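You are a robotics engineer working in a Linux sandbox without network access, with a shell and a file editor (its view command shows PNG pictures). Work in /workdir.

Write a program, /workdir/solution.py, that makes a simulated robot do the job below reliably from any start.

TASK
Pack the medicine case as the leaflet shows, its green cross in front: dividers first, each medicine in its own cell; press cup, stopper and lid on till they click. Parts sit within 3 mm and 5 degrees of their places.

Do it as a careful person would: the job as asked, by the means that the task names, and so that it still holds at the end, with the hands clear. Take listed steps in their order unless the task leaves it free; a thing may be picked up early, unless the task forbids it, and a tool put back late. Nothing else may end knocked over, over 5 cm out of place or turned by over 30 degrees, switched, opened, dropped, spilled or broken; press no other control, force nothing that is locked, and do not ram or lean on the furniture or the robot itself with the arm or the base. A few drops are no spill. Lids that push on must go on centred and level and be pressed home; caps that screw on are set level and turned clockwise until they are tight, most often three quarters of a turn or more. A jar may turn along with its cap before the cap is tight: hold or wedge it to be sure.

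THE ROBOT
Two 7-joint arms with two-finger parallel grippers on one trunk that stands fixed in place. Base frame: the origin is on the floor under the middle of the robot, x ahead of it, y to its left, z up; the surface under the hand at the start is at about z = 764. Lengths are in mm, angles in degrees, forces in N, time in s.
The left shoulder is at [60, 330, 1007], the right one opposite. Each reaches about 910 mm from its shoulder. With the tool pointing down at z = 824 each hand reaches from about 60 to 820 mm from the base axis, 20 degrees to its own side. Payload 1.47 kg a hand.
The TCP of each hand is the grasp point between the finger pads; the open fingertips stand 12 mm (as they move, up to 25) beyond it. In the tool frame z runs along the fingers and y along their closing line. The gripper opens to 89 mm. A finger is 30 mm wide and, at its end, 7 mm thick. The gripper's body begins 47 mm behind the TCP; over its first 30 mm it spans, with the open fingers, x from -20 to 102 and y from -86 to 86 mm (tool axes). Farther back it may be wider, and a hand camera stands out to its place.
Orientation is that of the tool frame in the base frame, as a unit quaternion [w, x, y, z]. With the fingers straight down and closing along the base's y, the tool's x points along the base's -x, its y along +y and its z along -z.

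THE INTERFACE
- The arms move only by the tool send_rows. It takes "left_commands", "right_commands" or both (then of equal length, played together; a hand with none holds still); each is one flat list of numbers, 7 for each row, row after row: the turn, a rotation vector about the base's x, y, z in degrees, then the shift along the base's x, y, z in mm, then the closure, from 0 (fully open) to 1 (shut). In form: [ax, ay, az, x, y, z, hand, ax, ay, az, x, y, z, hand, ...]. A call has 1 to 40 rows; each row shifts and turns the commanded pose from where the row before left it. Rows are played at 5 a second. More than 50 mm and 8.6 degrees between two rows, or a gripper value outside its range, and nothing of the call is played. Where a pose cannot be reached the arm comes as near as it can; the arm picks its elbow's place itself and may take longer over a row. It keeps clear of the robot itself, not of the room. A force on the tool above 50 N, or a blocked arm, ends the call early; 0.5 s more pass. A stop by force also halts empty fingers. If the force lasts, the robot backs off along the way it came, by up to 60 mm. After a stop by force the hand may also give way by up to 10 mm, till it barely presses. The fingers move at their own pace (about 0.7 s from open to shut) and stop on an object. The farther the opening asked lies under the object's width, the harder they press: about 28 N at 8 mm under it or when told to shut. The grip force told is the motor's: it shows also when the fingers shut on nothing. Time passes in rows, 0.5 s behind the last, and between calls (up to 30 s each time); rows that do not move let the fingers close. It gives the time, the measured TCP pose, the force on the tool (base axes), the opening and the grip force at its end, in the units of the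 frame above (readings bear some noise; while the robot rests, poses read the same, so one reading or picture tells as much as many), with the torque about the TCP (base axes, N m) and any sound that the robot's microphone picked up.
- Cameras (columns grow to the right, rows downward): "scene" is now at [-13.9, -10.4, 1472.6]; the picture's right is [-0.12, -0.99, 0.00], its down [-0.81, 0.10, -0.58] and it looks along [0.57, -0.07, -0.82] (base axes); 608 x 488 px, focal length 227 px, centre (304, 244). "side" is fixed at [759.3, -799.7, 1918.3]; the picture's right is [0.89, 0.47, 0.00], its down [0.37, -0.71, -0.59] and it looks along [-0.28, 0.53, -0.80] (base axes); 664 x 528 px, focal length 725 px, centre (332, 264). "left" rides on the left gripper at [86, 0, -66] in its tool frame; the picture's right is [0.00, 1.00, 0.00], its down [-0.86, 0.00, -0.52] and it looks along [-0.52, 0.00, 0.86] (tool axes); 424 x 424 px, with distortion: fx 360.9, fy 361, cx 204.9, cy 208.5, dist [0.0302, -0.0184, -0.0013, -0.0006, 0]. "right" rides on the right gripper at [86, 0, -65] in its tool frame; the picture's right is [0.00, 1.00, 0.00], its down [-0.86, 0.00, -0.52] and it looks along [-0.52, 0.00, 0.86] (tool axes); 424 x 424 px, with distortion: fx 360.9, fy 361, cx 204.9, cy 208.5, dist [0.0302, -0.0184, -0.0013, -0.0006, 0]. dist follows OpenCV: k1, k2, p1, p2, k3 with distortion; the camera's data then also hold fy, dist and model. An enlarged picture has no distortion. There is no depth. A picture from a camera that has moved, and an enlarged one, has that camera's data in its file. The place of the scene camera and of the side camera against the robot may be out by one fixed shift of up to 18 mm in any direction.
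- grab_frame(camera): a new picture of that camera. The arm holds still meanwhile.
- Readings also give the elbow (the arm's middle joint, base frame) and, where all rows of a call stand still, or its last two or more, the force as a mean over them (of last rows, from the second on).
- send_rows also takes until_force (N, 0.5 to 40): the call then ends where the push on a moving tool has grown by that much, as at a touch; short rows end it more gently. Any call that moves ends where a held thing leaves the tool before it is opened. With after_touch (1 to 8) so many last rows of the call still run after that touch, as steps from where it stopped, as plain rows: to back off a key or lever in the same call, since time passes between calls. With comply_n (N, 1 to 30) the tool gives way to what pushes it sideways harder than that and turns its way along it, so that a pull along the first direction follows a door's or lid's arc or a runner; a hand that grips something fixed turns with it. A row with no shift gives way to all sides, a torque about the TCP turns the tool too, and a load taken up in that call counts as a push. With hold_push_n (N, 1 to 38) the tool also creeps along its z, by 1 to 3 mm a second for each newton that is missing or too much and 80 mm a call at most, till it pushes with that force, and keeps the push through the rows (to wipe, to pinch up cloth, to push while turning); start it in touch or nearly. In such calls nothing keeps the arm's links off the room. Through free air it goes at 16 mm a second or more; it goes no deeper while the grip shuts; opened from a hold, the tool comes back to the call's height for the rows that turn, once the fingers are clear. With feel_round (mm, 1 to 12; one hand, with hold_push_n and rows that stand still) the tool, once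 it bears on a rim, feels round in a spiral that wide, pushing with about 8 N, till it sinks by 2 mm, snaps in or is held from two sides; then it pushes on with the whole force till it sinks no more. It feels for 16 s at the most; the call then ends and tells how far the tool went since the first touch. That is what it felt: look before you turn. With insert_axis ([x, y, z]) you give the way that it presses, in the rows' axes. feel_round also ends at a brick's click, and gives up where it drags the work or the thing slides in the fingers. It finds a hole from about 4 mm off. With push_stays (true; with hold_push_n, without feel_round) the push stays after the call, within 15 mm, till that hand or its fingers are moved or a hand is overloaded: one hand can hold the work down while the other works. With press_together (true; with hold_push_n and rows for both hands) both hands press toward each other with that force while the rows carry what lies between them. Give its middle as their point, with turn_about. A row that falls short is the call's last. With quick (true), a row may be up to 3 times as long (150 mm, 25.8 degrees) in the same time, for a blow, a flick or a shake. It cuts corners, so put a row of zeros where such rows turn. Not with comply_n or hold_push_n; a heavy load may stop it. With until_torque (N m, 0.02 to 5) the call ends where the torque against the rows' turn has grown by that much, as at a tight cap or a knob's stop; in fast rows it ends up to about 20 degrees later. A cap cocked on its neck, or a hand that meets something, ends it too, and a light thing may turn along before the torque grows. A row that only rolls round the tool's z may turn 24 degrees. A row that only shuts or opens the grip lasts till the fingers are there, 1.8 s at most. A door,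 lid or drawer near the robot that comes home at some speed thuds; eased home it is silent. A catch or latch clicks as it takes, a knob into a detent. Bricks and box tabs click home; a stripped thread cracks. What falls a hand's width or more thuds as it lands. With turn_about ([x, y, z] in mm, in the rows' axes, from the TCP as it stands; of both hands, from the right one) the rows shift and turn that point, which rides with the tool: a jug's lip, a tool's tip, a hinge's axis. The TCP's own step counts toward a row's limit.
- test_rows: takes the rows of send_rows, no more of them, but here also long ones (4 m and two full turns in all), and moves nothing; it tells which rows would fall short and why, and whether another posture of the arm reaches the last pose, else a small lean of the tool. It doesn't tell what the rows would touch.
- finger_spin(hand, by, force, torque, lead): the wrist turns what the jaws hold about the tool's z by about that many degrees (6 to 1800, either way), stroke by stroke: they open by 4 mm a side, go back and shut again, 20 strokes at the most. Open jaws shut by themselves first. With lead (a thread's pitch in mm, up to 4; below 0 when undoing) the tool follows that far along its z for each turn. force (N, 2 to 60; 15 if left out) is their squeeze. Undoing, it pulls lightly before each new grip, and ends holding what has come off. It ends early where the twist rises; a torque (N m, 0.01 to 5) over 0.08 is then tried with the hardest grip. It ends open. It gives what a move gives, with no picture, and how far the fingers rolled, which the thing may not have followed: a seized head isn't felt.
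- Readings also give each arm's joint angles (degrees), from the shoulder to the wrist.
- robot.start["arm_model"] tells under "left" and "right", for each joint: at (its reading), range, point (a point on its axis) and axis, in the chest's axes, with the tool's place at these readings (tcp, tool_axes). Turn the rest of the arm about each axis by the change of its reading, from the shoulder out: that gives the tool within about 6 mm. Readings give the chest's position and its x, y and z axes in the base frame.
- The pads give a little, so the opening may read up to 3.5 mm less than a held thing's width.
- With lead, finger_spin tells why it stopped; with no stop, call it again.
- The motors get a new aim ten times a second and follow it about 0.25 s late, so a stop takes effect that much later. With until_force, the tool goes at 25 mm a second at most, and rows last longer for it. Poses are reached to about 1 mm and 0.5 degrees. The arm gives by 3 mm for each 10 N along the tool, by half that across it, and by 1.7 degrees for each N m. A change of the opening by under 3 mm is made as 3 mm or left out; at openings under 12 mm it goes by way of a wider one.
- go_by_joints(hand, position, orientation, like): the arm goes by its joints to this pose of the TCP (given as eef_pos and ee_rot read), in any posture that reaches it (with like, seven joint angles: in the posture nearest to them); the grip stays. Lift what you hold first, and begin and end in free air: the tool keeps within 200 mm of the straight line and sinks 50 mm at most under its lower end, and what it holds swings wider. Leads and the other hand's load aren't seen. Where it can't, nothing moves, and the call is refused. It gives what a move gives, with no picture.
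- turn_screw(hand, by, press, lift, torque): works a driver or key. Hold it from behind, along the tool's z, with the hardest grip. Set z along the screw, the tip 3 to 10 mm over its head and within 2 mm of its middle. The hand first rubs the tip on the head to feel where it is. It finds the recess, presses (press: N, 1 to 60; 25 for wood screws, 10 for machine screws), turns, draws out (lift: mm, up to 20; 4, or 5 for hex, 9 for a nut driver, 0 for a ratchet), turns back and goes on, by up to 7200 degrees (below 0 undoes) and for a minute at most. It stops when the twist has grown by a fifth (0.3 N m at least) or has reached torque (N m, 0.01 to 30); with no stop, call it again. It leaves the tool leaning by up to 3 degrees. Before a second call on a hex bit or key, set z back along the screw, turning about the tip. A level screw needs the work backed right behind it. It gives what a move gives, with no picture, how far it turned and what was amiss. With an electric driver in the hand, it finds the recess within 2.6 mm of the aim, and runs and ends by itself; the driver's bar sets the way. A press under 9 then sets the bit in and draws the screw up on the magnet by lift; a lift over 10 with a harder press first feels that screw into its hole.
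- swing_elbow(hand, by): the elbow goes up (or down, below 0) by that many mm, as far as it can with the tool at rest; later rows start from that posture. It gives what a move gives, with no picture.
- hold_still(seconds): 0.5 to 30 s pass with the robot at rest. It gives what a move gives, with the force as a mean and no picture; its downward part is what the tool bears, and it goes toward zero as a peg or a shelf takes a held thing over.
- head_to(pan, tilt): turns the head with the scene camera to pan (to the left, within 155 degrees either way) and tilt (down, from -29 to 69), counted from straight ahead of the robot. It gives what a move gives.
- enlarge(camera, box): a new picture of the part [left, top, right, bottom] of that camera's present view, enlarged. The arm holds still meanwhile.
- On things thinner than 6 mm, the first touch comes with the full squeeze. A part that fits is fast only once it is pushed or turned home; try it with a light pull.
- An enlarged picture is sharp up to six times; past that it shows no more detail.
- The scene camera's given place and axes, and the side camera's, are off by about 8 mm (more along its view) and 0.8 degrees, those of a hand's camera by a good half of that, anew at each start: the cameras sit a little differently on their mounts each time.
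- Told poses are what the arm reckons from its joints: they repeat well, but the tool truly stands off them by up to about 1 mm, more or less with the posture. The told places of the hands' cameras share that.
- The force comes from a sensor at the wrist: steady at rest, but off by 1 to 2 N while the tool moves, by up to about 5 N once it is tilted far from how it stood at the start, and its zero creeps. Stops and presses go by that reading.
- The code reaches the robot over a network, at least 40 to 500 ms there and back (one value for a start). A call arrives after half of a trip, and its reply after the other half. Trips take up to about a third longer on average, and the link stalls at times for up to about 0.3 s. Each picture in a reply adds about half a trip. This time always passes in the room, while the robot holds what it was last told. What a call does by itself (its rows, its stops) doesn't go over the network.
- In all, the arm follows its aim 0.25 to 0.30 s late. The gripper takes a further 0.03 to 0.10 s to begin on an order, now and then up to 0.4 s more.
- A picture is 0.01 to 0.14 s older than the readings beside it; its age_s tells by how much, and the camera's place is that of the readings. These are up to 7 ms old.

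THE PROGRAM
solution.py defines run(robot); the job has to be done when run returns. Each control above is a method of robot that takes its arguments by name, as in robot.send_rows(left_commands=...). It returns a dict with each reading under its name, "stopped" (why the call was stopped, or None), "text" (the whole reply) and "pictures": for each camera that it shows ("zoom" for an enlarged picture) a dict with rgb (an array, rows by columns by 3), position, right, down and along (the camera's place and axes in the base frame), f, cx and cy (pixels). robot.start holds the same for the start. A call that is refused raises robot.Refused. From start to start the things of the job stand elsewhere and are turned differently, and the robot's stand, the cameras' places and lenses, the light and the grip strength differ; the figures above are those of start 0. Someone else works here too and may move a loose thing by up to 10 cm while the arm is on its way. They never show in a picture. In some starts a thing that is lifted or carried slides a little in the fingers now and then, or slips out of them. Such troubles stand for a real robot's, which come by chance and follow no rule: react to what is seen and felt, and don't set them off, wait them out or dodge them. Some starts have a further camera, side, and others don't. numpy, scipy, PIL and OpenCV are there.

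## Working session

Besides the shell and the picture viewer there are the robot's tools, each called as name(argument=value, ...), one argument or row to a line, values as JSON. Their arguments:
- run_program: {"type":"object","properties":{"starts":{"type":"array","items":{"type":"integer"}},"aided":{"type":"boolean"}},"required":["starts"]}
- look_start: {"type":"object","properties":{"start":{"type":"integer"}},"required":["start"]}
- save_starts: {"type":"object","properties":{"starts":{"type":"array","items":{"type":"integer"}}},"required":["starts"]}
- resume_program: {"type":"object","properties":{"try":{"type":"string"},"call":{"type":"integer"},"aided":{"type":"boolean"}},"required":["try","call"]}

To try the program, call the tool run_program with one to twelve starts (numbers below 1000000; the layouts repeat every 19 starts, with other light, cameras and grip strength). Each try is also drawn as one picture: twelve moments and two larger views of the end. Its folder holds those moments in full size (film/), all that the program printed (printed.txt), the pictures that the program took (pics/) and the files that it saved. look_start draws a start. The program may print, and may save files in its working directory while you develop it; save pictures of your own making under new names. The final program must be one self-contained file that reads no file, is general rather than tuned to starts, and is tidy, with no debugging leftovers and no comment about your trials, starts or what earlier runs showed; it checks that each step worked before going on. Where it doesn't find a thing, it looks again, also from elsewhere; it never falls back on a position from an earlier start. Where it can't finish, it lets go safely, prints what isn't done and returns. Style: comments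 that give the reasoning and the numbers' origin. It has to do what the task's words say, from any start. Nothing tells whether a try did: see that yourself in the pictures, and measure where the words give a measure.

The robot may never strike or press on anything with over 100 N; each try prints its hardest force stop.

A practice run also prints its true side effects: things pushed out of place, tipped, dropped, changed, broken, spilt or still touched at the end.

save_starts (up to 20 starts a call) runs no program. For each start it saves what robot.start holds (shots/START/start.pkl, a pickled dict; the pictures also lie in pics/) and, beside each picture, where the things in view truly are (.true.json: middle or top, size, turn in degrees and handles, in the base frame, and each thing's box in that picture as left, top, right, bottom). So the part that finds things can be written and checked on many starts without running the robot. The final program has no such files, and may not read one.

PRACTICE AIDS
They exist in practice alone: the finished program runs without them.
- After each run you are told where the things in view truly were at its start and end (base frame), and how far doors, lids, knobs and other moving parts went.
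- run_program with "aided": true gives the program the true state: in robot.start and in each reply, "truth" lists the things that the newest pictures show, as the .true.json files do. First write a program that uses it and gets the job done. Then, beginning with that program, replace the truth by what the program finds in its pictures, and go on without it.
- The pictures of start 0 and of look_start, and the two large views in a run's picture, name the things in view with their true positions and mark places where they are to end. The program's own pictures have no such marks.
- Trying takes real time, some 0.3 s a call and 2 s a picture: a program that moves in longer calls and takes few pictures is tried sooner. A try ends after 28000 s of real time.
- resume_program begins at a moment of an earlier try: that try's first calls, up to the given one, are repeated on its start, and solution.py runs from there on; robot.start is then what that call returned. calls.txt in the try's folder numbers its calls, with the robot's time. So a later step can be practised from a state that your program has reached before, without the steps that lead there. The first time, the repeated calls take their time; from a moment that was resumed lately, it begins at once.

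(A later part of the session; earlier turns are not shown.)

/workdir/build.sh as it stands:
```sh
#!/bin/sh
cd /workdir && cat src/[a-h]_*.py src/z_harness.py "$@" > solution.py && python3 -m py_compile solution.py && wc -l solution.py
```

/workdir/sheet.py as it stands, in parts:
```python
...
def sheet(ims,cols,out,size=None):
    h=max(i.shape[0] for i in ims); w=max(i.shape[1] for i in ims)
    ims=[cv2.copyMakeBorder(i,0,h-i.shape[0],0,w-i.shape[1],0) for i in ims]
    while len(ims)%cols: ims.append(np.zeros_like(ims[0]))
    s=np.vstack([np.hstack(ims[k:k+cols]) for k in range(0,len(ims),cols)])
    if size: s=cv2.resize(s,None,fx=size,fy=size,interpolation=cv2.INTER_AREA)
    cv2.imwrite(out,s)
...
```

run_program(
  starts=[137,138,139,140,141,142,143,144,145,146,147,148],
)

```text
start 137: the program ran to its end; ended at 1071 s after 663 calls; force stops 0; side effects: none; picture: runs/024_start137/film.png
truly, at the start (base frame, mm): long divider middle [635.0, 350.0, 789.0], turned -90.0 degrees; short divider middle [470.0, 270.0, 789.0], turned -90.0 degrees; short divider middle [515.0, 270.0, 789.0], turned -90.0 degrees; short divider middle [560.0, 270.0, 789.0], turned -90.0 degrees; cough syrup bottle middle [484.0, -88.0, 809.0], turned 46.0 degrees; gauze roll middle [614.0, -178.0, 803.0], turned -145.0 degrees; tablet tube middle [428.0, -283.0, 801.0], turned 115.0 degrees; plaster carton middle [438.0, -171.0, 804.0], turned -92.0 degrees; eye drop bottle middle [495.0, -245.0, 805.0], turned -90.0 degrees; saline carton middle [559.0, -113.0, 804.0], turned -4.0 degrees; lotion bottle middle [557.0, -264.0, 810.0], turned -65.0 degrees; balm jar middle [495.0, -175.0, 802.0], turned -90.0 degrees; dosing cup middle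 [686.0, -217.0, 782.0], turned 52.0 degrees; tube stopper middle [688.0, -286.0, 782.0], turned -91.0 degrees; case lid middle [685.0, 60.0, 814.0], turned -90.0 degrees; medicine case middle [530.0, 60.0, 792.0], turned -90.0 degrees
truly, at the end (base frame, mm): long divider middle [531.0, 60.0, 793.0], turned -90.0 degrees; short divider middle [531.0, 61.0, 793.0], turned -180.0 degrees; short divider middle [531.0, 111.0, 793.0], turned -180.0 degrees; short divider middle [531.0, 10.0, 793.0], turned -180.0 degrees; cough syrup bottle middle [559.0, 137.0, 813.0], turned 102.0 degrees; gauze roll middle [558.0, 86.0, 807.0], turned -172.0 degrees; tablet tube middle [559.0, 35.0, 805.0], turned 57.0 degrees; plaster carton middle [558.0, -15.0, 808.0], turned 90.0 degrees; eye drop bottle middle [504.0, 136.0, 809.0], turned -127.0 degrees; saline carton middle [504.0, 87.0, 808.0], turned 91.0 degrees; lotion bottle middle [504.0, 35.0, 814.0], turned -63.0 degrees; balm jar middle [504.0, -16.0, 806.0], turned -79.0 degrees; dosing cup middle [559.0, 137.0, 843.0], turned 60.0 degrees; tube stopper middle [559.0, 35.0, 836.0], turned -143.0 degrees; case lid middle [531.0, 60.0, 847.0], turned -90.0 degrees
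truly, parts that move: right tool box catch turns from 0 (shut) to 100 (open) degrees: 0 at the start, 0 to 0 on the way, 0 at the end
The case is packed and shut.

start 138: the program ran to its end; ended at 1197 s after 655 calls; force stops 0; side effects: none; picture: runs/024_start138/film.png
truly, at the start (base frame, mm): long divider middle [535.0, 200.0, 789.0], turned -90.0 degrees; short divider middle [370.0, 120.0, 789.0], turned -90.0 degrees; short divider middle [415.0, 120.0, 789.0], turned -90.0 degrees; short divider middle [460.0, 120.0, 789.0], turned -90.0 degrees; cough syrup bottle middle [448.0, -507.0, 809.0], turned 171.0 degrees; gauze roll middle [333.0, -382.0, 803.0], turned 43.0 degrees; tablet tube middle [485.0, -395.0, 801.0], turned -90.0 degrees; plaster carton middle [308.0, -213.0, 802.0], turned -117.0 degrees; eye drop bottle middle [357.0, -443.0, 805.0], turned -69.0 degrees; saline carton middle [424.0, -254.0, 804.0], turned -176.0 degrees; lotion bottle middle [348.0, -575.0, 784.0], turned 3.0 degrees; balm jar middle [334.0, -276.0, 802.0], turned -113.0 degrees; dosing cup middle [552.0, -348.0, 782.0], turned 1.0 degrees; tube stopper middle [657.0, -383.0, 780.0], turned -80.0 degrees; case lid middle [585.0, -90.0, 814.0], turned -90.0 degrees; medicine case middle [430.0, -90.0, 792.0], turned -90.0 degrees
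truly, at the end (base frame, mm): long divider middle [430.0, -89.0, 793.0], turned 90.0 degrees; short divider middle [431.0, -39.0, 793.0], turned 180.0 degrees; short divider middle [431.0, -89.0, 793.0], turned 180.0 degrees; short divider middle [430.0, -140.0, 793.0], turned 180.0 degrees; cough syrup bottle middle [458.0, -13.0, 813.0], turned 138.0 degrees; gauze roll middle [457.0, -64.0, 807.0], turned 178.0 degrees; tablet tube middle [458.0, -115.0, 805.0], turned -136.0 degrees; plaster carton middle [458.0, -166.0, 808.0], turned -91.0 degrees; eye drop bottle middle [403.0, -13.0, 809.0], turned -82.0 degrees; saline carton middle [403.0, -63.0, 808.0], turned -89.0 degrees; lotion bottle middle [402.0, -115.0, 814.0], turned 22.0 degrees; balm jar middle [403.0, -165.0, 806.0], turned -134.0 degrees; dosing cup middle [458.0, -13.0, 843.0], turned 16.0 degrees; tube stopper middle [458.0, -115.0, 836.0], turned -124.0 degrees; case lid middle [430.0, -89.0, 847.0], turned -90.0 degrees
truly, parts that move: right tool box catch turns from 0 (shut) to 100 (open) degrees: 0 at the start, 0 to 0 on the way, 0 at the end
The case is packed and shut.

start 139: the program ran to its end; ended at 992 s after 618 calls; force stops 0; side effects: none; picture: runs/024_start139/film.png
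truly, at the start (base frame, mm): long divider middle [685.0, 350.0, 789.0], turned -90.0 degrees; short divider middle [520.0, 270.0, 789.0], turned -90.0 degrees; short divider middle [565.0, 270.0, 789.0], turned -90.0 degrees; short divider middle [610.0, 270.0, 789.0], turned -90.0 degrees; cough syrup bottle middle [574.0, -159.0, 809.0], turned 105.0 degrees; gauze roll middle [488.0, -289.0, 803.0], turned -172.0 degrees; tablet tube middle [605.0, -251.0, 801.0], turned 80.0 degrees; plaster carton middle [668.0, -115.0, 804.0], turned -112.0 degrees; eye drop bottle middle [481.0, -204.0, 805.0], turned 59.0 degrees; saline carton middle [458.0, -54.0, 802.0], turned 140.0 degrees; lotion bottle middle [549.0, -418.0, 784.0], turned -178.0 degrees; balm jar middle [649.0, -181.0, 802.0], turned 147.0 degrees; dosing cup middle [761.0, -204.0, 782.0], turned -8.0 degrees; tube stopper middle [772.0, -100.0, 782.0], turned -165.0 degrees; case lid middle [735.0, 60.0, 814.0], turned -90.0 degrees; medicine case middle [580.0, 60.0, 792.0], turned -90.0 degrees
truly, at the end (base frame, mm): long divider middle [580.0, 60.0, 793.0], turned -90.0 degrees; short divider middle [580.0, 111.0, 793.0], turned -179.0 degrees; short divider middle [580.0, 60.0, 793.0], turned -180.0 degrees; short divider middle [580.0, 10.0, 793.0], turned -180.0 degrees; cough syrup bottle middle [607.0, 136.0, 813.0], turned 176.0 degrees; gauze roll middle [608.0, 85.0, 807.0], turned -97.0 degrees; tablet tube middle [608.0, 35.0, 805.0], turned 22.0 degrees; plaster carton middle [608.0, -15.0, 808.0], turned -91.0 degrees; eye drop bottle middle [553.0, 135.0, 809.0], turned 15.0 degrees; saline carton middle [553.0, 86.0, 808.0], turned 90.0 degrees; lotion bottle middle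 [553.0, 35.0, 814.0], turned -153.0 degrees; balm jar middle [554.0, -16.0, 806.0], turned 155.0 degrees; dosing cup middle [607.0, 136.0, 843.0], turned 6.0 degrees; tube stopper middle [608.0, 35.0, 836.0], turned 122.0 degrees; case lid middle [580.0, 60.0, 847.0], turned -90.0 degrees
truly, parts that move: right tool box catch turns from 0 (shut) to 100 (open) degrees: 0 at the start, 0 to 0 on the way, 0 at the end
The case is packed and shut.

start 140: the program ran to its end; ended at 1033 s after 607 calls; force stops 0; side effects: none; picture: runs/024_start140/film.png
truly, at the start (base frame, mm): long divider middle [585.0, 350.0, 789.0], turned -90.0 degrees; short divider middle [420.0, 270.0, 789.0], turned -90.0 degrees; short divider middle [465.0, 270.0, 789.0], turned -90.0 degrees; short divider middle [510.0, 270.0, 789.0], turned -90.0 degrees; cough syrup bottle middle [558.0, -319.0, 809.0], turned 67.0 degrees; gauze roll middle [386.0, -36.0, 803.0], turned -79.0 degrees; tablet tube middle [469.0, -357.0, 801.0], turned -143.0 degrees; plaster carton middle [388.0, -261.0, 804.0], turned -110.0 degrees; eye drop bottle middle [515.0, -125.0, 805.0], turned -169.0 degrees; saline carton middle [545.0, -240.0, 804.0], turned -168.0 degrees; lotion bottle middle [381.0, -114.0, 810.0], turned 30.0 degrees; balm jar middle [458.0, -279.0, 802.0], turned 82.0 degrees; dosing cup middle [706.0, -204.0, 780.0], turned -58.0 degrees; tube stopper middle [697.0, -115.0, 782.0], turned 45.0 degrees; case lid middle [635.0, 60.0, 814.0], turned -90.0 degrees; medicine case middle [480.0, 60.0, 792.0], turned -90.0 degrees
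truly, at the end (base frame, mm): long divider middle [481.0, 59.0, 793.0], turned -90.0 degrees; short divider middle [481.0, 59.0, 793.0], turned -180.0 degrees; short divider middle [481.0, 110.0, 793.0], turned 180.0 degrees; short divider middle [481.0, 8.0, 793.0], turned 180.0 degrees; cough syrup bottle middle [508.0, 135.0, 813.0], turned 14.0 degrees; gauze roll middle [509.0, 84.0, 807.0], turned -131.0 degrees; tablet tube middle [509.0, 33.0, 805.0], turned 159.0 degrees; plaster carton middle [508.0, -17.0, 808.0], turned -89.0 degrees; eye drop bottle middle [454.0, 135.0, 809.0], turned 156.0 degrees; saline carton middle [454.0, 85.0, 808.0], turned -90.0 degrees; lotion bottle middle [455.0, 34.0, 814.0], turned 29.0 degrees; balm jar middle [454.0, -17.0, 806.0], turned 86.0 degrees; dosing cup middle [508.0, 135.0, 843.0], turned -58.0 degrees; tube stopper middle [509.0, 33.0, 836.0], turned -2.0 degrees; case lid middle [481.0, 59.0, 847.0], turned -90.0 degrees; yellow t-shirt middle [462.0, -750.0, 786.0], its own corners (two of the hem, then the upper outer ends) [[411.0, -773.0, 767.0], [466.0, -744.0, 766.0], [494.0, -812.0, 765.0], [418.0, -635.0, 765.0]], the middle of its top edge [507.0, -715.0, 766.0], 22% lying open
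truly, parts that move: right tool box catch turns from 0 (shut) to 100 (open) degrees: 0 at the start, 0 to 0 on the way, 0 at the end
saline: the right arm stopped: stopped in row 4 (right hand): the held thing left the tool; the commanded pose is now the measured one
saline: the right arm stopped: stopped in row 4 (right hand): the held thing left the tool; the commanded pose is now the measured one
The case is packed and shut.

start 141: the program ran to its end; ended at 927 s after 575 calls; force stops 0; side effects: none; picture: runs/024_start141/film.png
truly, at the start (base frame, mm): long divider middle [535.0, 250.0, 789.0], turned -90.0 degrees; short divider middle [370.0, 170.0, 789.0], turned -90.0 degrees; short divider middle [415.0, 170.0, 789.0], turned -90.0 degrees; short divider middle [460.0, 170.0, 789.0], turned -90.0 degrees; cough syrup bottle middle [323.0, -242.0, 809.0], turned -80.0 degrees; gauze roll middle [355.0, -180.0, 803.0], turned -100.0 degrees; tablet tube middle [616.0, -445.0, 801.0], turned 58.0 degrees; plaster carton middle [423.0, -185.0, 804.0], turned -124.0 degrees; eye drop bottle middle [339.0, -305.0, 805.0], turned -25.0 degrees; saline carton middle [460.0, -298.0, 804.0], turned -44.0 degrees; lotion bottle middle [355.0, -452.0, 810.0], turned -99.0 degrees; balm jar middle [511.0, -421.0, 802.0], turned 56.0 degrees; dosing cup middle [686.0, -326.0, 774.0], turned -107.0 degrees; tube stopper middle [642.0, -226.0, 782.0], turned 171.0 degrees; case lid middle [585.0, -40.0, 814.0], turned -90.0 degrees; medicine case middle [430.0, -40.0, 792.0], turned -90.0 degrees
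truly, at the end (base frame, mm): long divider middle [431.0, -40.0, 793.0], turned 90.0 degrees; short divider middle [431.0, -40.0, 793.0], turned -180.0 degrees; short divider middle [431.0, 10.0, 793.0], turned -180.0 degrees; short divider middle [431.0, -91.0, 793.0], turned -180.0 degrees; cough syrup bottle middle [459.0, 36.0, 813.0], turned -144.0 degrees; gauze roll middle [459.0, -15.0, 807.0], turned 5.0 degrees; tablet tube middle [459.0, -66.0, 805.0], turned 11.0 degrees; plaster carton middle [459.0, -116.0, 808.0], turned -90.0 degrees; eye drop bottle middle [404.0, 36.0, 809.0], turned -70.0 degrees; saline carton middle [403.0, -15.0, 808.0], turned -89.0 degrees; lotion bottle middle [404.0, -65.0, 814.0], turned -70.0 degrees; balm jar middle [404.0, -116.0, 806.0], turned 71.0 degrees; dosing cup middle [459.0, 36.0, 843.0], turned -93.0 degrees; tube stopper middle [459.0, -66.0, 836.0], turned 114.0 degrees; case lid middle [431.0, -40.0, 847.0], turned -90.0 degrees
truly, parts that move: right tool box catch turns from 0 (shut) to 100 (open) degrees: 0 at the start, 0 to 0 on the way, 0 at the end
The case is packed and shut.

start 142: the program ran to its end; ended at 1111 s after 652 calls; force stops 0; side effects: none; picture: runs/024_start142/film.png
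truly, at the start (base frame, mm): long divider middle [585.0, 250.0, 789.0], turned -90.0 degrees; short divider middle [420.0, 170.0, 789.0], turned -90.0 degrees; short divider middle [465.0, 170.0, 789.0], turned -90.0 degrees; short divider middle [510.0, 170.0, 789.0], turned -90.0 degrees; cough syrup bottle middle [397.0, -527.0, 784.0], turned -2.0 degrees; gauze roll middle [516.0, -190.0, 803.0], turned -135.0 degrees; tablet tube middle [447.0, -236.0, 801.0], turned 114.0 degrees; plaster carton middle [471.0, -312.0, 804.0], turned -13.0 degrees; eye drop bottle middle [465.0, -425.0, 805.0], turned -114.0 degrees; saline carton middle [382.0, -154.0, 804.0], turned -161.0 degrees; lotion bottle middle [374.0, -351.0, 810.0], turned -112.0 degrees; balm jar middle [382.0, -240.0, 802.0], turned 111.0 degrees; dosing cup middle [609.0, -372.0, 782.0], turned -72.0 degrees; tube stopper middle [745.0, -327.0, 774.0], turned -46.0 degrees; case lid middle [635.0, -40.0, 814.0], turned -90.0 degrees; medicine case middle [480.0, -40.0, 792.0], turned -90.0 degrees
truly, at the end (base frame, mm): long divider middle [479.0, -39.0, 793.0], turned -90.0 degrees; short divider middle [479.0, -39.0, 793.0], turned -180.0 degrees; short divider middle [479.0, 11.0, 793.0], turned -180.0 degrees; short divider middle [480.0, -90.0, 793.0], turned -180.0 degrees; cough syrup bottle middle [507.0, 38.0, 813.0], turned -95.0 degrees; gauze roll middle [507.0, -14.0, 807.0], turned 170.0 degrees; tablet tube middle [508.0, -64.0, 805.0], turned 64.0 degrees; plaster carton middle [506.0, -114.0, 808.0], turned 91.0 degrees; eye drop bottle middle [452.0, 37.0, 809.0], turned -152.0 degrees; saline carton middle [452.0, -13.0, 808.0], turned -90.0 degrees; lotion bottle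 middle [452.0, -64.0, 814.0], turned -101.0 degrees; balm jar middle [453.0, -115.0, 806.0], turned 93.0 degrees; dosing cup middle [507.0, 38.0, 843.0], turned -61.0 degrees; tube stopper middle [508.0, -64.0, 836.0], turned -92.0 degrees; case lid middle [479.0, -39.0, 847.0], turned -90.0 degrees
truly, parts that move: right tool box catch turns from 0 (shut) to 100 (open) degrees: 0 at the start, 0 to 0 on the way, 0 at the end
gauze: the gauze is not where it was
The case is packed and shut.

start 143: the program ran to its end; ended at 1051 s after 657 calls; force stops 0; side effects: none; picture: runs/024_start143/film.png
truly, at the start (base frame, mm): long divider middle [535.0, 200.0, 789.0], turned -90.0 degrees; short divider middle [370.0, 120.0, 789.0], turned -90.0 degrees; short divider middle [415.0, 120.0, 789.0], turned -90.0 degrees; short divider middle [460.0, 120.0, 789.0], turned -90.0 degrees; cough syrup bottle middle [352.0, -273.0, 809.0], turned -52.0 degrees; gauze roll middle [337.0, -207.0, 803.0], turned -16.0 degrees; tablet tube middle [338.0, -439.0, 801.0], turned 69.0 degrees; plaster carton middle [499.0, -317.0, 804.0], turned -21.0 degrees; eye drop bottle middle [403.0, -564.0, 781.0], turned -2.0 degrees; saline carton middle [453.0, -239.0, 804.0], turned 122.0 degrees; lotion bottle middle [621.0, -493.0, 810.0], turned 27.0 degrees; balm jar middle [372.0, -346.0, 802.0], turned -38.0 degrees; dosing cup middle [685.0, -370.0, 774.0], turned -117.0 degrees; tube stopper middle [535.0, -240.0, 782.0], turned -46.0 degrees; case lid middle [585.0, -90.0, 814.0], turned -90.0 degrees; medicine case middle [430.0, -90.0, 792.0], turned -90.0 degrees
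truly, at the end (base frame, mm): long divider middle [430.0, -89.0, 793.0], turned 90.0 degrees; short divider middle [431.0, -39.0, 793.0], turned -180.0 degrees; short divider middle [430.0, -90.0, 793.0], turned 180.0 degrees; short divider middle [430.0, -140.0, 793.0], turned -180.0 degrees; cough syrup bottle middle [458.0, -13.0, 813.0], turned -109.0 degrees; gauze roll middle [457.0, -64.0, 807.0], turned -62.0 degrees; tablet tube middle [458.0, -115.0, 805.0], turned 11.0 degrees; plaster carton middle [458.0, -165.0, 808.0], turned -90.0 degrees; eye drop bottle middle [403.0, -13.0, 809.0], turned -48.0 degrees; saline carton middle [404.0, -62.0, 808.0], turned 90.0 degrees; lotion bottle middle [403.0, -115.0, 814.0], turned 42.0 degrees; balm jar middle [403.0, -165.0, 806.0], turned -52.0 degrees; dosing cup middle [458.0, -13.0, 843.0], turned -113.0 degrees; tube stopper middle [458.0, -115.0, 836.0], turned -46.0 degrees; case lid middle [430.0, -89.0, 847.0], turned -90.0 degrees
truly, parts that move: right tool box catch turns from 0 (shut) to 100 (open) degrees: 0 at the start, 0 to 0 on the way, 0 at the end
The case is packed and shut.

start 144: the program ran to its end; ended at 907 s after 525 calls; force stops 0; side effects: none; picture: runs/024_start144/film.png
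truly, at the start (base frame, mm): long divider middle [535.0, 300.0, 789.0], turned -90.0 degrees; short divider middle [370.0, 220.0, 789.0], turned -90.0 degrees; short divider middle [415.0, 220.0, 789.0], turned -90.0 degrees; short divider middle [460.0, 220.0, 789.0], turned -90.0 degrees; cough syrup bottle middle [588.0, -399.0, 809.0], turned -179.0 degrees; gauze roll middle [331.0, -174.0, 803.0], turned -59.0 degrees; tablet tube middle [492.0, -328.0, 801.0], turned 94.0 degrees; plaster carton middle [331.0, -82.0, 804.0], turned 82.0 degrees; eye drop bottle middle [403.0, -395.0, 805.0], turned 179.0 degrees; saline carton middle [497.0, -227.0, 804.0], turned -77.0 degrees; lotion bottle middle [395.0, -138.0, 810.0], turned 8.0 degrees; balm jar middle [425.0, -236.0, 802.0], turned 34.0 degrees; dosing cup middle [578.0, -169.0, 782.0], turned 83.0 degrees; tube stopper middle [699.0, -239.0, 774.0], turned -45.0 degrees; case lid middle [585.0, 10.0, 814.0], turned -90.0 degrees; medicine case middle [430.0, 10.0, 792.0], turned -90.0 degrees
truly, at the end (base frame, mm): long divider middle [431.0, 11.0, 793.0], turned -90.0 degrees; short divider middle [431.0, 61.0, 793.0], turned 180.0 degrees; short divider middle [431.0, 11.0, 793.0], turned 180.0 degrees; short divider middle [431.0, -40.0, 793.0], turned 180.0 degrees; cough syrup bottle middle [459.0, 88.0, 813.0], turned 130.0 degrees; gauze roll middle [458.0, 36.0, 807.0], turned -116.0 degrees; tablet tube middle [458.0, -15.0, 805.0], turned 32.0 degrees; plaster carton middle [458.0, -66.0, 808.0], turned 91.0 degrees; eye drop bottle middle [404.0, 89.0, 809.0], turned 144.0 degrees; saline carton middle [404.0, 35.0, 808.0], turned -90.0 degrees; lotion bottle middle [404.0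, -14.0, 814.0], turned 8.0 degrees; balm jar middle [404.0, -65.0, 806.0], turned 34.0 degrees; dosing cup middle [459.0, 89.0, 843.0], turned 83.0 degrees; tube stopper middle [458.0, -15.0, 836.0], turned -84.0 degrees; case lid middle [431.0, 11.0, 847.0], turned -90.0 degrees
truly, parts that move: right tool box catch turns from 0 (shut) to 100 (open) degrees: 0 at the start, 0 to 0 on the way, 0 at the end
The case is packed and shut.

start 145: the program ran to its end; ended at 994 s after 591 calls; force stops 0; side effects: none; picture: runs/024_start145/film.png
truly, at the start (base frame, mm): long divider middle [685.0, 200.0, 789.0], turned -90.0 degrees; short divider middle [520.0, 120.0, 789.0], turned -90.0 degrees; short divider middle [565.0, 120.0, 789.0], turned -90.0 degrees; short divider middle [610.0, 120.0, 789.0], turned -90.0 degrees; cough syrup bottle middle [477.0, -460.0, 809.0], turned 12.0 degrees; gauze roll middle [493.0, -381.0, 803.0], turned -1.0 degrees; tablet tube middle [635.0, -395.0, 801.0], turned -90.0 degrees; plaster carton middle [483.0, -184.0, 804.0], turned -179.0 degrees; eye drop bottle middle [621.0, -467.0, 805.0], turned 40.0 degrees; saline carton middle [652.0, -331.0, 804.0], turned -180.0 degrees; lotion bottle middle [597.0, -265.0, 810.0], turned 175.0 degrees; balm jar middle [487.0, -276.0, 802.0], turned 175.0 degrees; dosing cup middle [786.0, -212.0, 782.0], turned 151.0 degrees; tube stopper middle [689.0, -261.0, 782.0], turned -115.0 degrees; case lid middle [738.0, -65.0, 814.0], turned -96.0 degrees; medicine case middle [580.0, -90.0, 792.0], turned -90.0 degrees
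truly, at the end (base frame, mm): long divider middle [580.0, -90.0, 793.0], turned -90.0 degrees; short divider middle [581.0, -91.0, 793.0], turned 180.0 degrees; short divider middle [581.0, -40.0, 793.0], turned 180.0 degrees; short divider middle [580.0, -141.0, 793.0], turned 180.0 degrees; cough syrup bottle middle [608.0, -14.0, 813.0], turned -29.0 degrees; gauze roll middle [608.0, -65.0, 807.0], turned -62.0 degrees; tablet tube middle [608.0, -116.0, 805.0], turned -108.0 degrees; plaster carton middle [608.0, -165.0, 808.0], turned -90.0 degrees; eye drop bottle middle [554.0, -14.0, 809.0], turned 10.0 degrees; saline carton middle [554.0, -64.0, 808.0], turned -90.0 degrees; lotion bottle middle [554.0, -116.0, 814.0], turned 176.0 degrees; balm jar middle [553.0, -167.0, 806.0], turned 175.0 degrees; dosing cup middle [608.0, -14.0, 843.0], turned 90.0 degrees; tube stopper middle [608.0, -116.0, 836.0], turned -175.0 degrees; case lid middle [580.0, -90.0, 847.0], turned -90.0 degrees
truly, parts that move: right tool box catch turns from 0 (shut) to 100 (open) degrees: 0 at the start, 0 to 0 on the way, 0 at the end
The case is packed and shut.

start 146: the program ran to its end; ended at 966 s after 560 calls; force stops 0; side effects: none; picture: runs/024_start146/film.png
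truly, at the start (base frame, mm): long divider middle [585.0, 250.0, 789.0], turned -90.0 degrees; short divider middle [420.0, 170.0, 789.0], turned -90.0 degrees; short divider middle [465.0, 170.0, 789.0], turned -90.0 degrees; short divider middle [510.0, 170.0, 789.0], turned -90.0 degrees; cough syrup bottle middle [462.0, -335.0, 809.0], turned 54.0 degrees; gauze roll middle [382.0, -306.0, 803.0], turned -14.0 degrees; tablet tube middle [529.0, -197.0, 801.0], turned 135.0 degrees; plaster carton middle [390.0, -364.0, 804.0], turned -119.0 degrees; eye drop bottle middle [385.0, -177.0, 805.0], turned -65.0 degrees; saline carton middle [461.0, -248.0, 804.0], turned 2.0 degrees; lotion bottle middle [480.0, -421.0, 810.0], turned 112.0 degrees; balm jar middle [448.0, -188.0, 802.0], turned -107.0 degrees; dosing cup middle [594.0, -213.0, 782.0], turned -97.0 degrees; tube stopper middle [767.0, -368.0, 774.0], turned 41.0 degrees; case lid middle [635.0, -40.0, 814.0], turned -90.0 degrees; medicine case middle [480.0, -40.0, 792.0], turned -90.0 degrees
truly, at the end (base frame, mm): long divider middle [481.0, -40.0, 793.0], turned -90.0 degrees; short divider middle [482.0, 11.0, 793.0], turned 180.0 degrees; short divider middle [481.0, -40.0, 793.0], turned 180.0 degrees; short divider middle [481.0, -91.0, 793.0], turned 180.0 degrees; cough syrup bottle middle [509.0, 37.0, 813.0], turned -2.0 degrees; gauze roll middle [509.0, -15.0, 807.0], turned 112.0 degrees; tablet tube middle [509.0, -65.0, 805.0], turned 78.0 degrees; plaster carton middle [510.0, -116.0, 808.0], turned -88.0 degrees; eye drop bottle middle [454.0, 36.0, 809.0], turned -100.0 degrees; saline carton middle [454.0, -14.0, 808.0], turned 90.0 degrees; lotion bottle middle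 [454.0, -65.0, 814.0], turned 116.0 degrees; balm jar middle [454.0, -115.0, 806.0], turned -54.0 degrees; dosing cup middle [509.0, 37.0, 843.0], turned -92.0 degrees; tube stopper middle [509.0, -65.0, 836.0], turned 8.0 degrees; case lid middle [481.0, -40.0, 847.0], turned -90.0 degrees
truly, parts that move: right tool box catch turns from 0 (shut) to 100 (open) degrees: 0 at the start, 0 to 0 on the way, 0 at the end
The case is packed and shut.

start 147: the program ran to its end; ended at 1900 s after 936 calls; force stops 0; side effects: none; picture: runs/024_start147/film.png
truly, at the start (base frame, mm): long divider middle [685.0, 250.0, 789.0], turned -90.0 degrees; short divider middle [520.0, 170.0, 789.0], turned -90.0 degrees; short divider middle [565.0, 170.0, 789.0], turned -90.0 degrees; short divider middle [610.0, 170.0, 789.0], turned -90.0 degrees; cough syrup bottle middle [476.0, -283.0, 809.0], turned 140.0 degrees; gauze roll middle [562.0, -179.0, 803.0], turned -110.0 degrees; tablet tube middle [591.0, -419.0, 801.0], turned 121.0 degrees; plaster carton middle [552.0, -238.0, 804.0], turned 80.0 degrees; eye drop bottle middle [424.0, -352.0, 781.0], turned 86.0 degrees; saline carton middle [453.0, -130.0, 801.0], turned -97.0 degrees; lotion bottle middle [472.0, -436.0, 810.0], turned -106.0 degrees; balm jar middle [549.0, -347.0, 802.0], turned 60.0 degrees; dosing cup middle [808.0, -290.0, 779.0], turned -132.0 degrees; tube stopper middle [765.0, -190.0, 782.0], turned 21.0 degrees; case lid middle [735.0, -40.0, 814.0], turned -90.0 degrees; medicine case middle [580.0, -40.0, 792.0], turned -90.0 degrees
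truly, at the end (base frame, mm): long divider middle [581.0, -41.0, 793.0], turned -90.0 degrees; short divider middle [581.0, -92.0, 793.0], turned -180.0 degrees; short divider middle [581.0, -41.0, 793.0], turned 180.0 degrees; short divider middle [580.0, 9.0, 793.0], turned 180.0 degrees; cough syrup bottle middle [609.0, 35.0, 813.0], turned 114.0 degrees; gauze roll middle [608.0, -16.0, 807.0], turned -162.0 degrees; tablet tube middle [609.0, -61.0, 805.0], turned 37.0 degrees; plaster carton middle [608.0, -116.0, 808.0], turned 89.0 degrees; eye drop bottle middle [553.0, 36.0, 809.0], turned -164.0 degrees; saline carton middle [553.0, -16.0, 808.0], turned -89.0 degrees; lotion bottle middle [554.0, -66.0, 814.0], turned -95.0 degrees; balm jar middle [551.0, -118.0, 806.0], turned 70.0 degrees; dosing cup middle [609.0, 35.0, 843.0], turned -97.0 degrees; tube stopper middle [609.0, -61.0, 836.0], turned -121.0 degrees; case lid middle [581.0, -41.0, 847.0], turned -90.0 degrees
truly, parts that move: right tool box catch turns from 0 (shut) to 100 (open) degrees: 0 at the start, 0 to 0 on the way, 0 at the end
syrup: the left arm stopped: stopped in row 4 (left hand): the held thing left the tool; the commanded pose is now the measured one
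The case is packed and shut.

start 148: the program ran to its end; ended at 1387 s after 711 calls; force stops 0; side effects: none; picture: runs/024_start148/film.png
truly, at the start (base frame, mm): long divider middle [735.0, 350.0, 789.0], turned -90.0 degrees; short divider middle [570.0, 270.0, 789.0], turned -90.0 degrees; short divider middle [615.0, 270.0, 789.0], turned -90.0 degrees; short divider middle [660.0, 270.0, 789.0], turned -90.0 degrees; cough syrup bottle middle [528.0, -244.0, 809.0], turned -99.0 degrees; gauze roll middle [620.0, -159.0, 803.0], turned 104.0 degrees; tablet tube middle [706.0, -231.0, 801.0], turned -178.0 degrees; plaster carton middle [678.0, -125.0, 804.0], turned -21.0 degrees; eye drop bottle middle [527.0, -344.0, 805.0], turned -152.0 degrees; saline carton middle [678.0, -339.0, 804.0], turned 165.0 degrees; lotion bottle middle [610.0, -244.0, 810.0], turned -30.0 degrees; balm jar middle [529.0, -150.0, 802.0], turned -174.0 degrees; dosing cup middle [840.0, -112.0, 782.0], turned -12.0 degrees; tube stopper middle [798.0, -166.0, 782.0], turned 30.0 degrees; case lid middle [785.0, 60.0, 814.0], turned -90.0 degrees; yellow t-shirt middle [612.0, -750.0, 786.0], its own corners (two of the hem, then the upper outer ends) [[561.0, -773.0, 767.0], [616.0, -744.0, 766.0], [644.0, -812.0, 765.0], [568.0, -635.0, 765.0]], the middle of its top edge [657.0, -715.0, 766.0], 22% lying open
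truly, at the end (base frame, mm): long divider middle [631.0, 59.0, 793.0], turned -90.0 degrees; short divider middle [631.0, 110.0, 793.0], turned 180.0 degrees; short divider middle [632.0, 59.0, 793.0], turned -180.0 degrees; short divider middle [631.0, 8.0, 793.0], turned 0.0 degrees; cough syrup bottle middle [659.0, 136.0, 813.0], turned -13.0 degrees; gauze roll middle [658.0, 85.0, 807.0], turned 173.0 degrees; tablet tube middle [656.0, 35.0, 805.0], turned -104.0 degrees; plaster carton middle [658.0, -16.0, 808.0], turned -90.0 degrees; eye drop bottle middle [605.0, 135.0, 809.0], turned -87.0 degrees; saline carton middle [604.0, 85.0, 808.0], turned -90.0 degrees; lotion bottle middle [604.0, 35.0, 814.0], turned -23.0 degrees; balm jar middle [604.0, -18.0, 806.0], turned -173.0 degrees; dosing cup middle [659.0, 136.0, 843.0], turned -13.0 degrees; tube stopper middle [656.0, 35.0, 836.0], turned 91.0 degrees; case lid middle [631.0, 59.0, 847.0], turned -90.0 degrees
truly, parts that move: right tool box catch turns from 0 (shut) to 100 (open) degrees: 0 at the start, 0 to 0 on the way, 0 at the end
short divider 1: the left arm stopped: stopped in row 4 (left hand): the held thing left the tool; the commanded pose is now the measured one
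tablet tube: the right arm stopped: stopped (right hand): the held thing left the tool; the commanded pose is now the measured one
The case is packed and shut.
```

```bash
cd /workdir; ls runs/024_start147 | head -20; ls runs/024_start147/pics | wc -l; ls runs/024_start147/film; cat runs/024_start147/printed.txt; sed -n 1,12p runs/024_start147/calls.txt | cut -c1-250; ls runs/024_start147/pics | tail -8
```

```text
calls.txt
film
film.png
pics
printed.txt
solution.py
536
00_0s.png
01_55s.png
02_92s.png
03_185s.png
04_291s.png
05_461s.png
06_645s.png
07_934s.png
08_1093s.png
09_1345s.png
10_1571s.png
11_1900s.png
syrup: the left arm stopped: stopped in row 4 (left hand): the held thing left the tool; the commanded pose is now the measured one
The case is packed and shut.
1 1.0 s send_rows
2 4.5 s send_rows
3 9.4 s go_by_joints
4 10.5 s send_rows
5 12.4 s send_rows
6 16.4 s go_by_joints
7 17.9 s head_to
8 18.2 s enlarge
9 21.9 s go_by_joints
10 24.5 s go_by_joints
11 24.8 s enlarge
12 27.8 s go_by_joints
981_zoom.json
981_zoom.png
982_zoom.json
982_zoom.png
993_zoom.json
993_zoom.png
994_zoom.json
994_zoom.png
```

View /workdir/runs/024_start147/film.png

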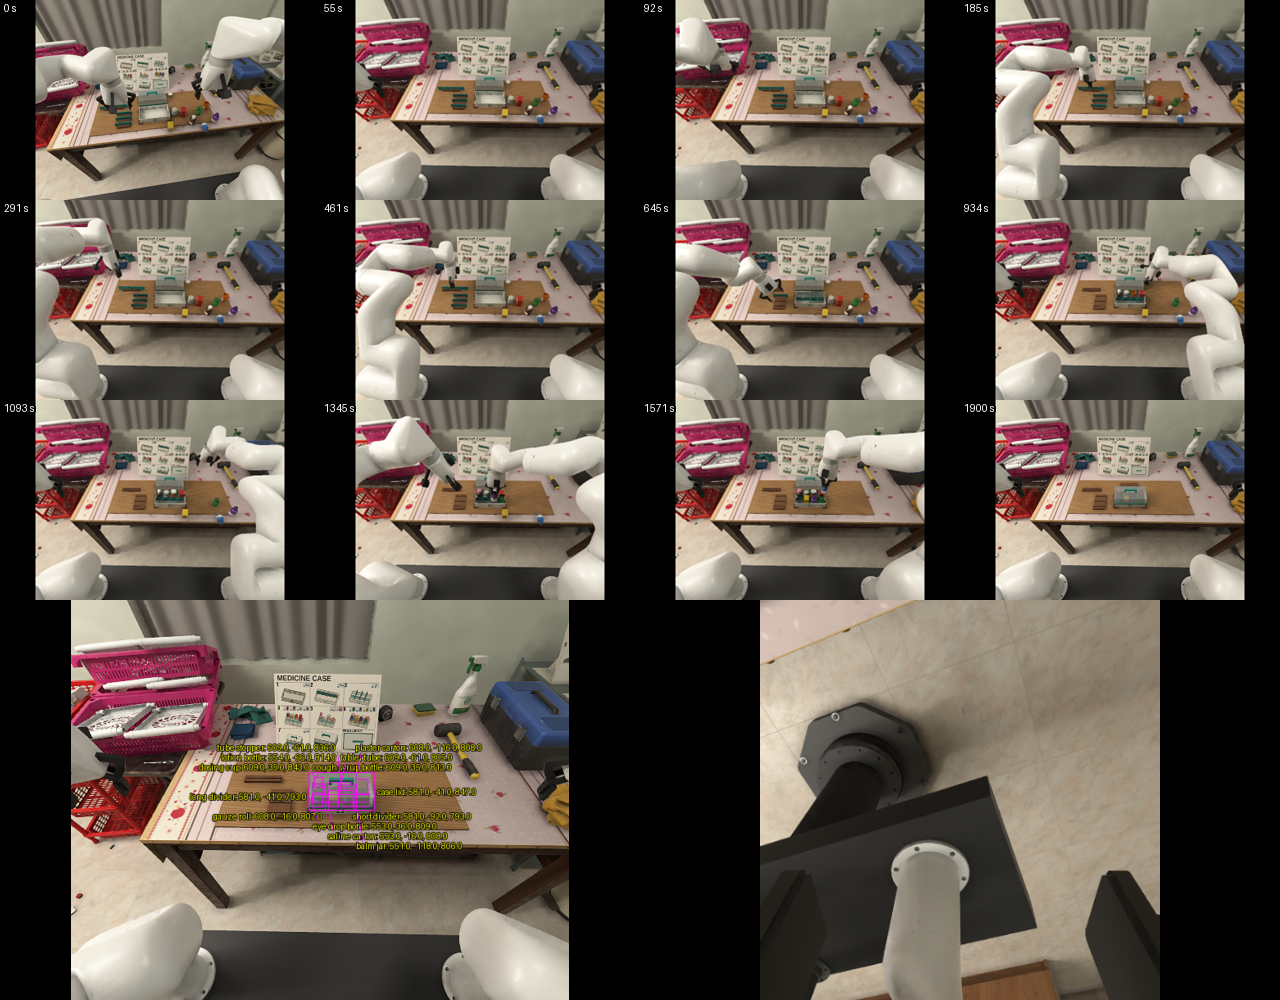

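```bash
cd /workdir; cat sheet.py | head -30; awk '{print $4}' runs/024_start147/calls.txt | sort | uniq -c; ls runs/024_start147/pics/*.png | sed 's/.*\///' | sort -n | tr '\n' ' ' | sed 's/_zoom.png//g'; grep -n enlarge runs/024_start147/calls.txt | awk '{printf "%s:%s ", $1,$2}' | sed 's/[0-9]*:\([0-9]*\):/\1@/g' | cut -c1-3000
```

```text
import sys,pickle,cv2,numpy as np
def sheet(ims,cols,out,size=None):
    h=max(i.shape[0] for i in ims); w=max(i.shape[1] for i in ims)
    ims=[cv2.copyMakeBorder(i,0,h-i.shape[0],0,w-i.shape[1],0) for i in ims]
    while len(ims)%cols: ims.append(np.zeros_like(ims[0]))
    s=np.vstack([np.hstack(ims[k:k+cols]) for k in range(0,len(ims),cols)])
    if size: s=cv2.resize(s,None,fx=size,fy=size,interpolation=cv2.INTER_AREA)
    cv2.imwrite(out,s)
if __name__=='__main__':
    L=pickle.load(open(sys.argv[1]+'/log.pkl','rb'))
    a,b=int(sys.argv[2]),int(sys.argv[3]); cols=int(sys.argv[4])
    ims=[]
    for i,e in list(enumerate(L))[a:b]:
        im=e['pic']['rgb'][:,:,::-1].copy(); cv2.putText(im,f"{i} {e['tag']}",(3,12),0,0.45,(0,255,255),1); ims.append(im)
    sheet(ims,cols,'v/a.png',float(sys.argv[5]) if len(sys.argv)>5 else None)
    264 enlarge
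    320 go_by_joints
      1 head_to
    351 send_rows
000_left.png 000_right.png 000_scene.png 000_side.png 010 014 017 022 025 028 031 037 040 045 049 052 054 062 064 067 073 075 078 080 082 085 087 092 097 110 112 116 119 123 133 135 138 141 144 147 149 159 163 165 168 170 173 175 184 186 191 195 198 200 202 205 214 215 217 218 225 226 232 236 240 242 244 255 256 258 259 265 266 269 274 278 287 288 291 292 298 299 302 306 311 321 322 324 325 332 333 337 339 341 352 353 355 356 362 363 367 371 376 386 387 389 390 397 398 402 405 410 419 420 423 424 430 431 435 438 441 452 453 455 456 462 463 466 468 470 480 481 483 484 497 498 501 505 522 525 528 537 538 540 541 547 548 552 554 556 560 566 577 578 580 581 593 594 602 605 607 616 618 620 622 624 629 632 635 642 643 645 646 652 653 657 660 663 672 673 675 676 682 683 687 689 691 702 703 706 707 713 714 718 722 725 735 736 738 739 746 747 750 752 754 756 758 766 767 769 770 780 782 784 795 796 798 799 808 811 813 825 826 828 829 835 836 840 843 846 848 850 852 862 863 866 867 873 874 878 881 887 895 896 898 899 905 906 911 914 921 931 932 934 935 941 942 950 953 957 963 966 978 979 981 982 993 994 8@18.2 11@24.8 13@28.1 17@34.4 20@39.2 22@43.2 24@46.9 29@60.0 31@63.4 35@69.8 38@74.4 40@78.3 42@82.0 48@93.8 50@96.2 52@98.6 57@107.4 59@110.6 61@113.7 63@115.7 65@117.7 67@120.0 69@122.8 73@160.4 77@167.4 87@197.5 89@201.0 93@207.2 95@213.4 99@219.8 107@248.9 109@254.3 111@269.3 114@278.6 117@282.9 119@291.5 121@298.0 130@323.9 133@329.6 135@336.0 137@347.9 139@354.5 141@367.5 143@372.0 151@399.2 153@408.0 157@415.4 160@434.6 163@438.8 165@447.0 167@451.3 169@461.0 178@479.3 179@479.7 181@482.7 182@483.1 188@495.7 189@496.2 195@507.6 199@514.0 202@521.7 204@526.7 206@531.8 216@549.4 217@549.9 219@552.8 220@553.2 226@565.3 227@565.8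 230@572.9 234@579.4 238@591.1 247@607.8 248@608.2 250@611.0 251@611.4 257@623.7 258@624.1 261@630.6 265@637.3 269@647.6 279@664.8 280@665.2 282@670.3 283@670.7 289@682.9 290@683.4 294@691.4 296@695.2 298@699.6 308@716.0 309@716.5 311@719.2 312@719.6 318@731.4 319@731.8 323@741.4 327@748.9 331@757.9 341@777.7 342@778.3 344@782.4 345@782.8 351@794.6 352@795.2 356@804.1 359@808.3 364@817.2 373@834.4 374@834.8 376@840.8 377@841.3 383@853.3 384@853.7 388@861.7 391@866.3 394@873.9 404@893.4 405@893.8 407@897.4 408@897.8 414@910.1 415@910.5 418@917.0 420@923.8 422@929.8 431@949.1 432@949.6 434@952.4 435@952.9 448@974.5 449@974.9 452@980.8 455@984.7 472@1016.8 475@1021.4 478@1028.1 486@1042.5 487@1043.0 489@1046.9 490@1047.3 496@1061.3 497@1061.7 501@1069.5 503@1076.2 505@1079.8 509@1085.3 514@1095.3 525@1116.1 526@1116.6 528@1120.8 529@1121.5 541@1143.3 542@1143.7 549@1156.2 552@1160.7 554@1165.1 563@1179.3 565@1182.3 567@1186.0 569@1192.5 571@1196.0 576@1206.6 579@1211.7 581@1216.0 588@1230.0 589@1230.5 591@1234.0 592@1234.5 598@1246.4 599@1246.8 603@1254.2 606@1258.9 609@1266.9 617@1283.7 618@1284.1 620@1288.9 621@1289.3 627@1301.1 628@1301.6 632@1310.4 634@1315.0 636@1320.6 647@1341.8 648@1342.2 650@1345.8 651@1346.2 657@1358.3 658@1358.8 662@1366.5 666@1372.9 669@1379.9 679@1397.9 680@1398.3 682@1403.9 683@1404.3 689@1416.8 690@1417.3 693@1424.8 695@1429.3 697@1435.7 699@1439.3 701@1455.9 709@1474.5 710@1475.0 712@1477.6 713@1478.1 722@1494.0 724@1497.6 726@1504.5 737@1526.0 738@1526.5 740@1531.3 741@1531.8 750@1551.2 753@1555.4 755@1559.8 766@1580.0 767@1580.5 769@1584.1 770@1584.5 776@1598.4 777@1598.9 781@1606.6 784@1610.4 787@1614.3 789@1619.4 791@1623.2 793@1631.7 803@1652.0 804@1652.5 806@1658.0 807@1658.5 813@1671.9 814@1672.3 818@1679.8 821@1684.5 827@1698.3 835@1713.3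 836@1713.8 838@1717.3 839@1717.8 845@1730.4 846@1730.9 851@1740.3 854@1744.7 860@1758.0 870@1777.7 871@1778.1 873@1781.6 874@1782.1 880@1794.2 881@1794.6 889@1808.5 892@1814.2 896@1822.5 902@1833.1 905@1839.4 916@1858.1 917@1858.6 919@1867.3 920@1867.9 931@1889.5 932@1890.0 
```

```bash
cd /workdir; cat > /tmp/s.py <<'EOF'
import sys; sys.path.insert(0,'/workdir')
from sheet import sheet
import cv2,json
run=sys.argv[1]; ims=[]
for n in sys.argv[3:]:
    im=cv2.imread(f'{run}/pics/{int(n):03d}_zoom.png'); im=cv2.resize(im,(480,480),interpolation=cv2.INTER_AREA); cv2.putText(im,n,(3,16),0,0.6,(0,255,255),2); ims.append(im)
sheet(ims,int(sys.argv[2]),'/workdir/v/a.png')
EOF
python3 /tmp/s.py runs/024_start147 4 022 045 092 097 116 119 950 953 957 963 966 978; ./build.sh
```

```text
2427 solution.py
```

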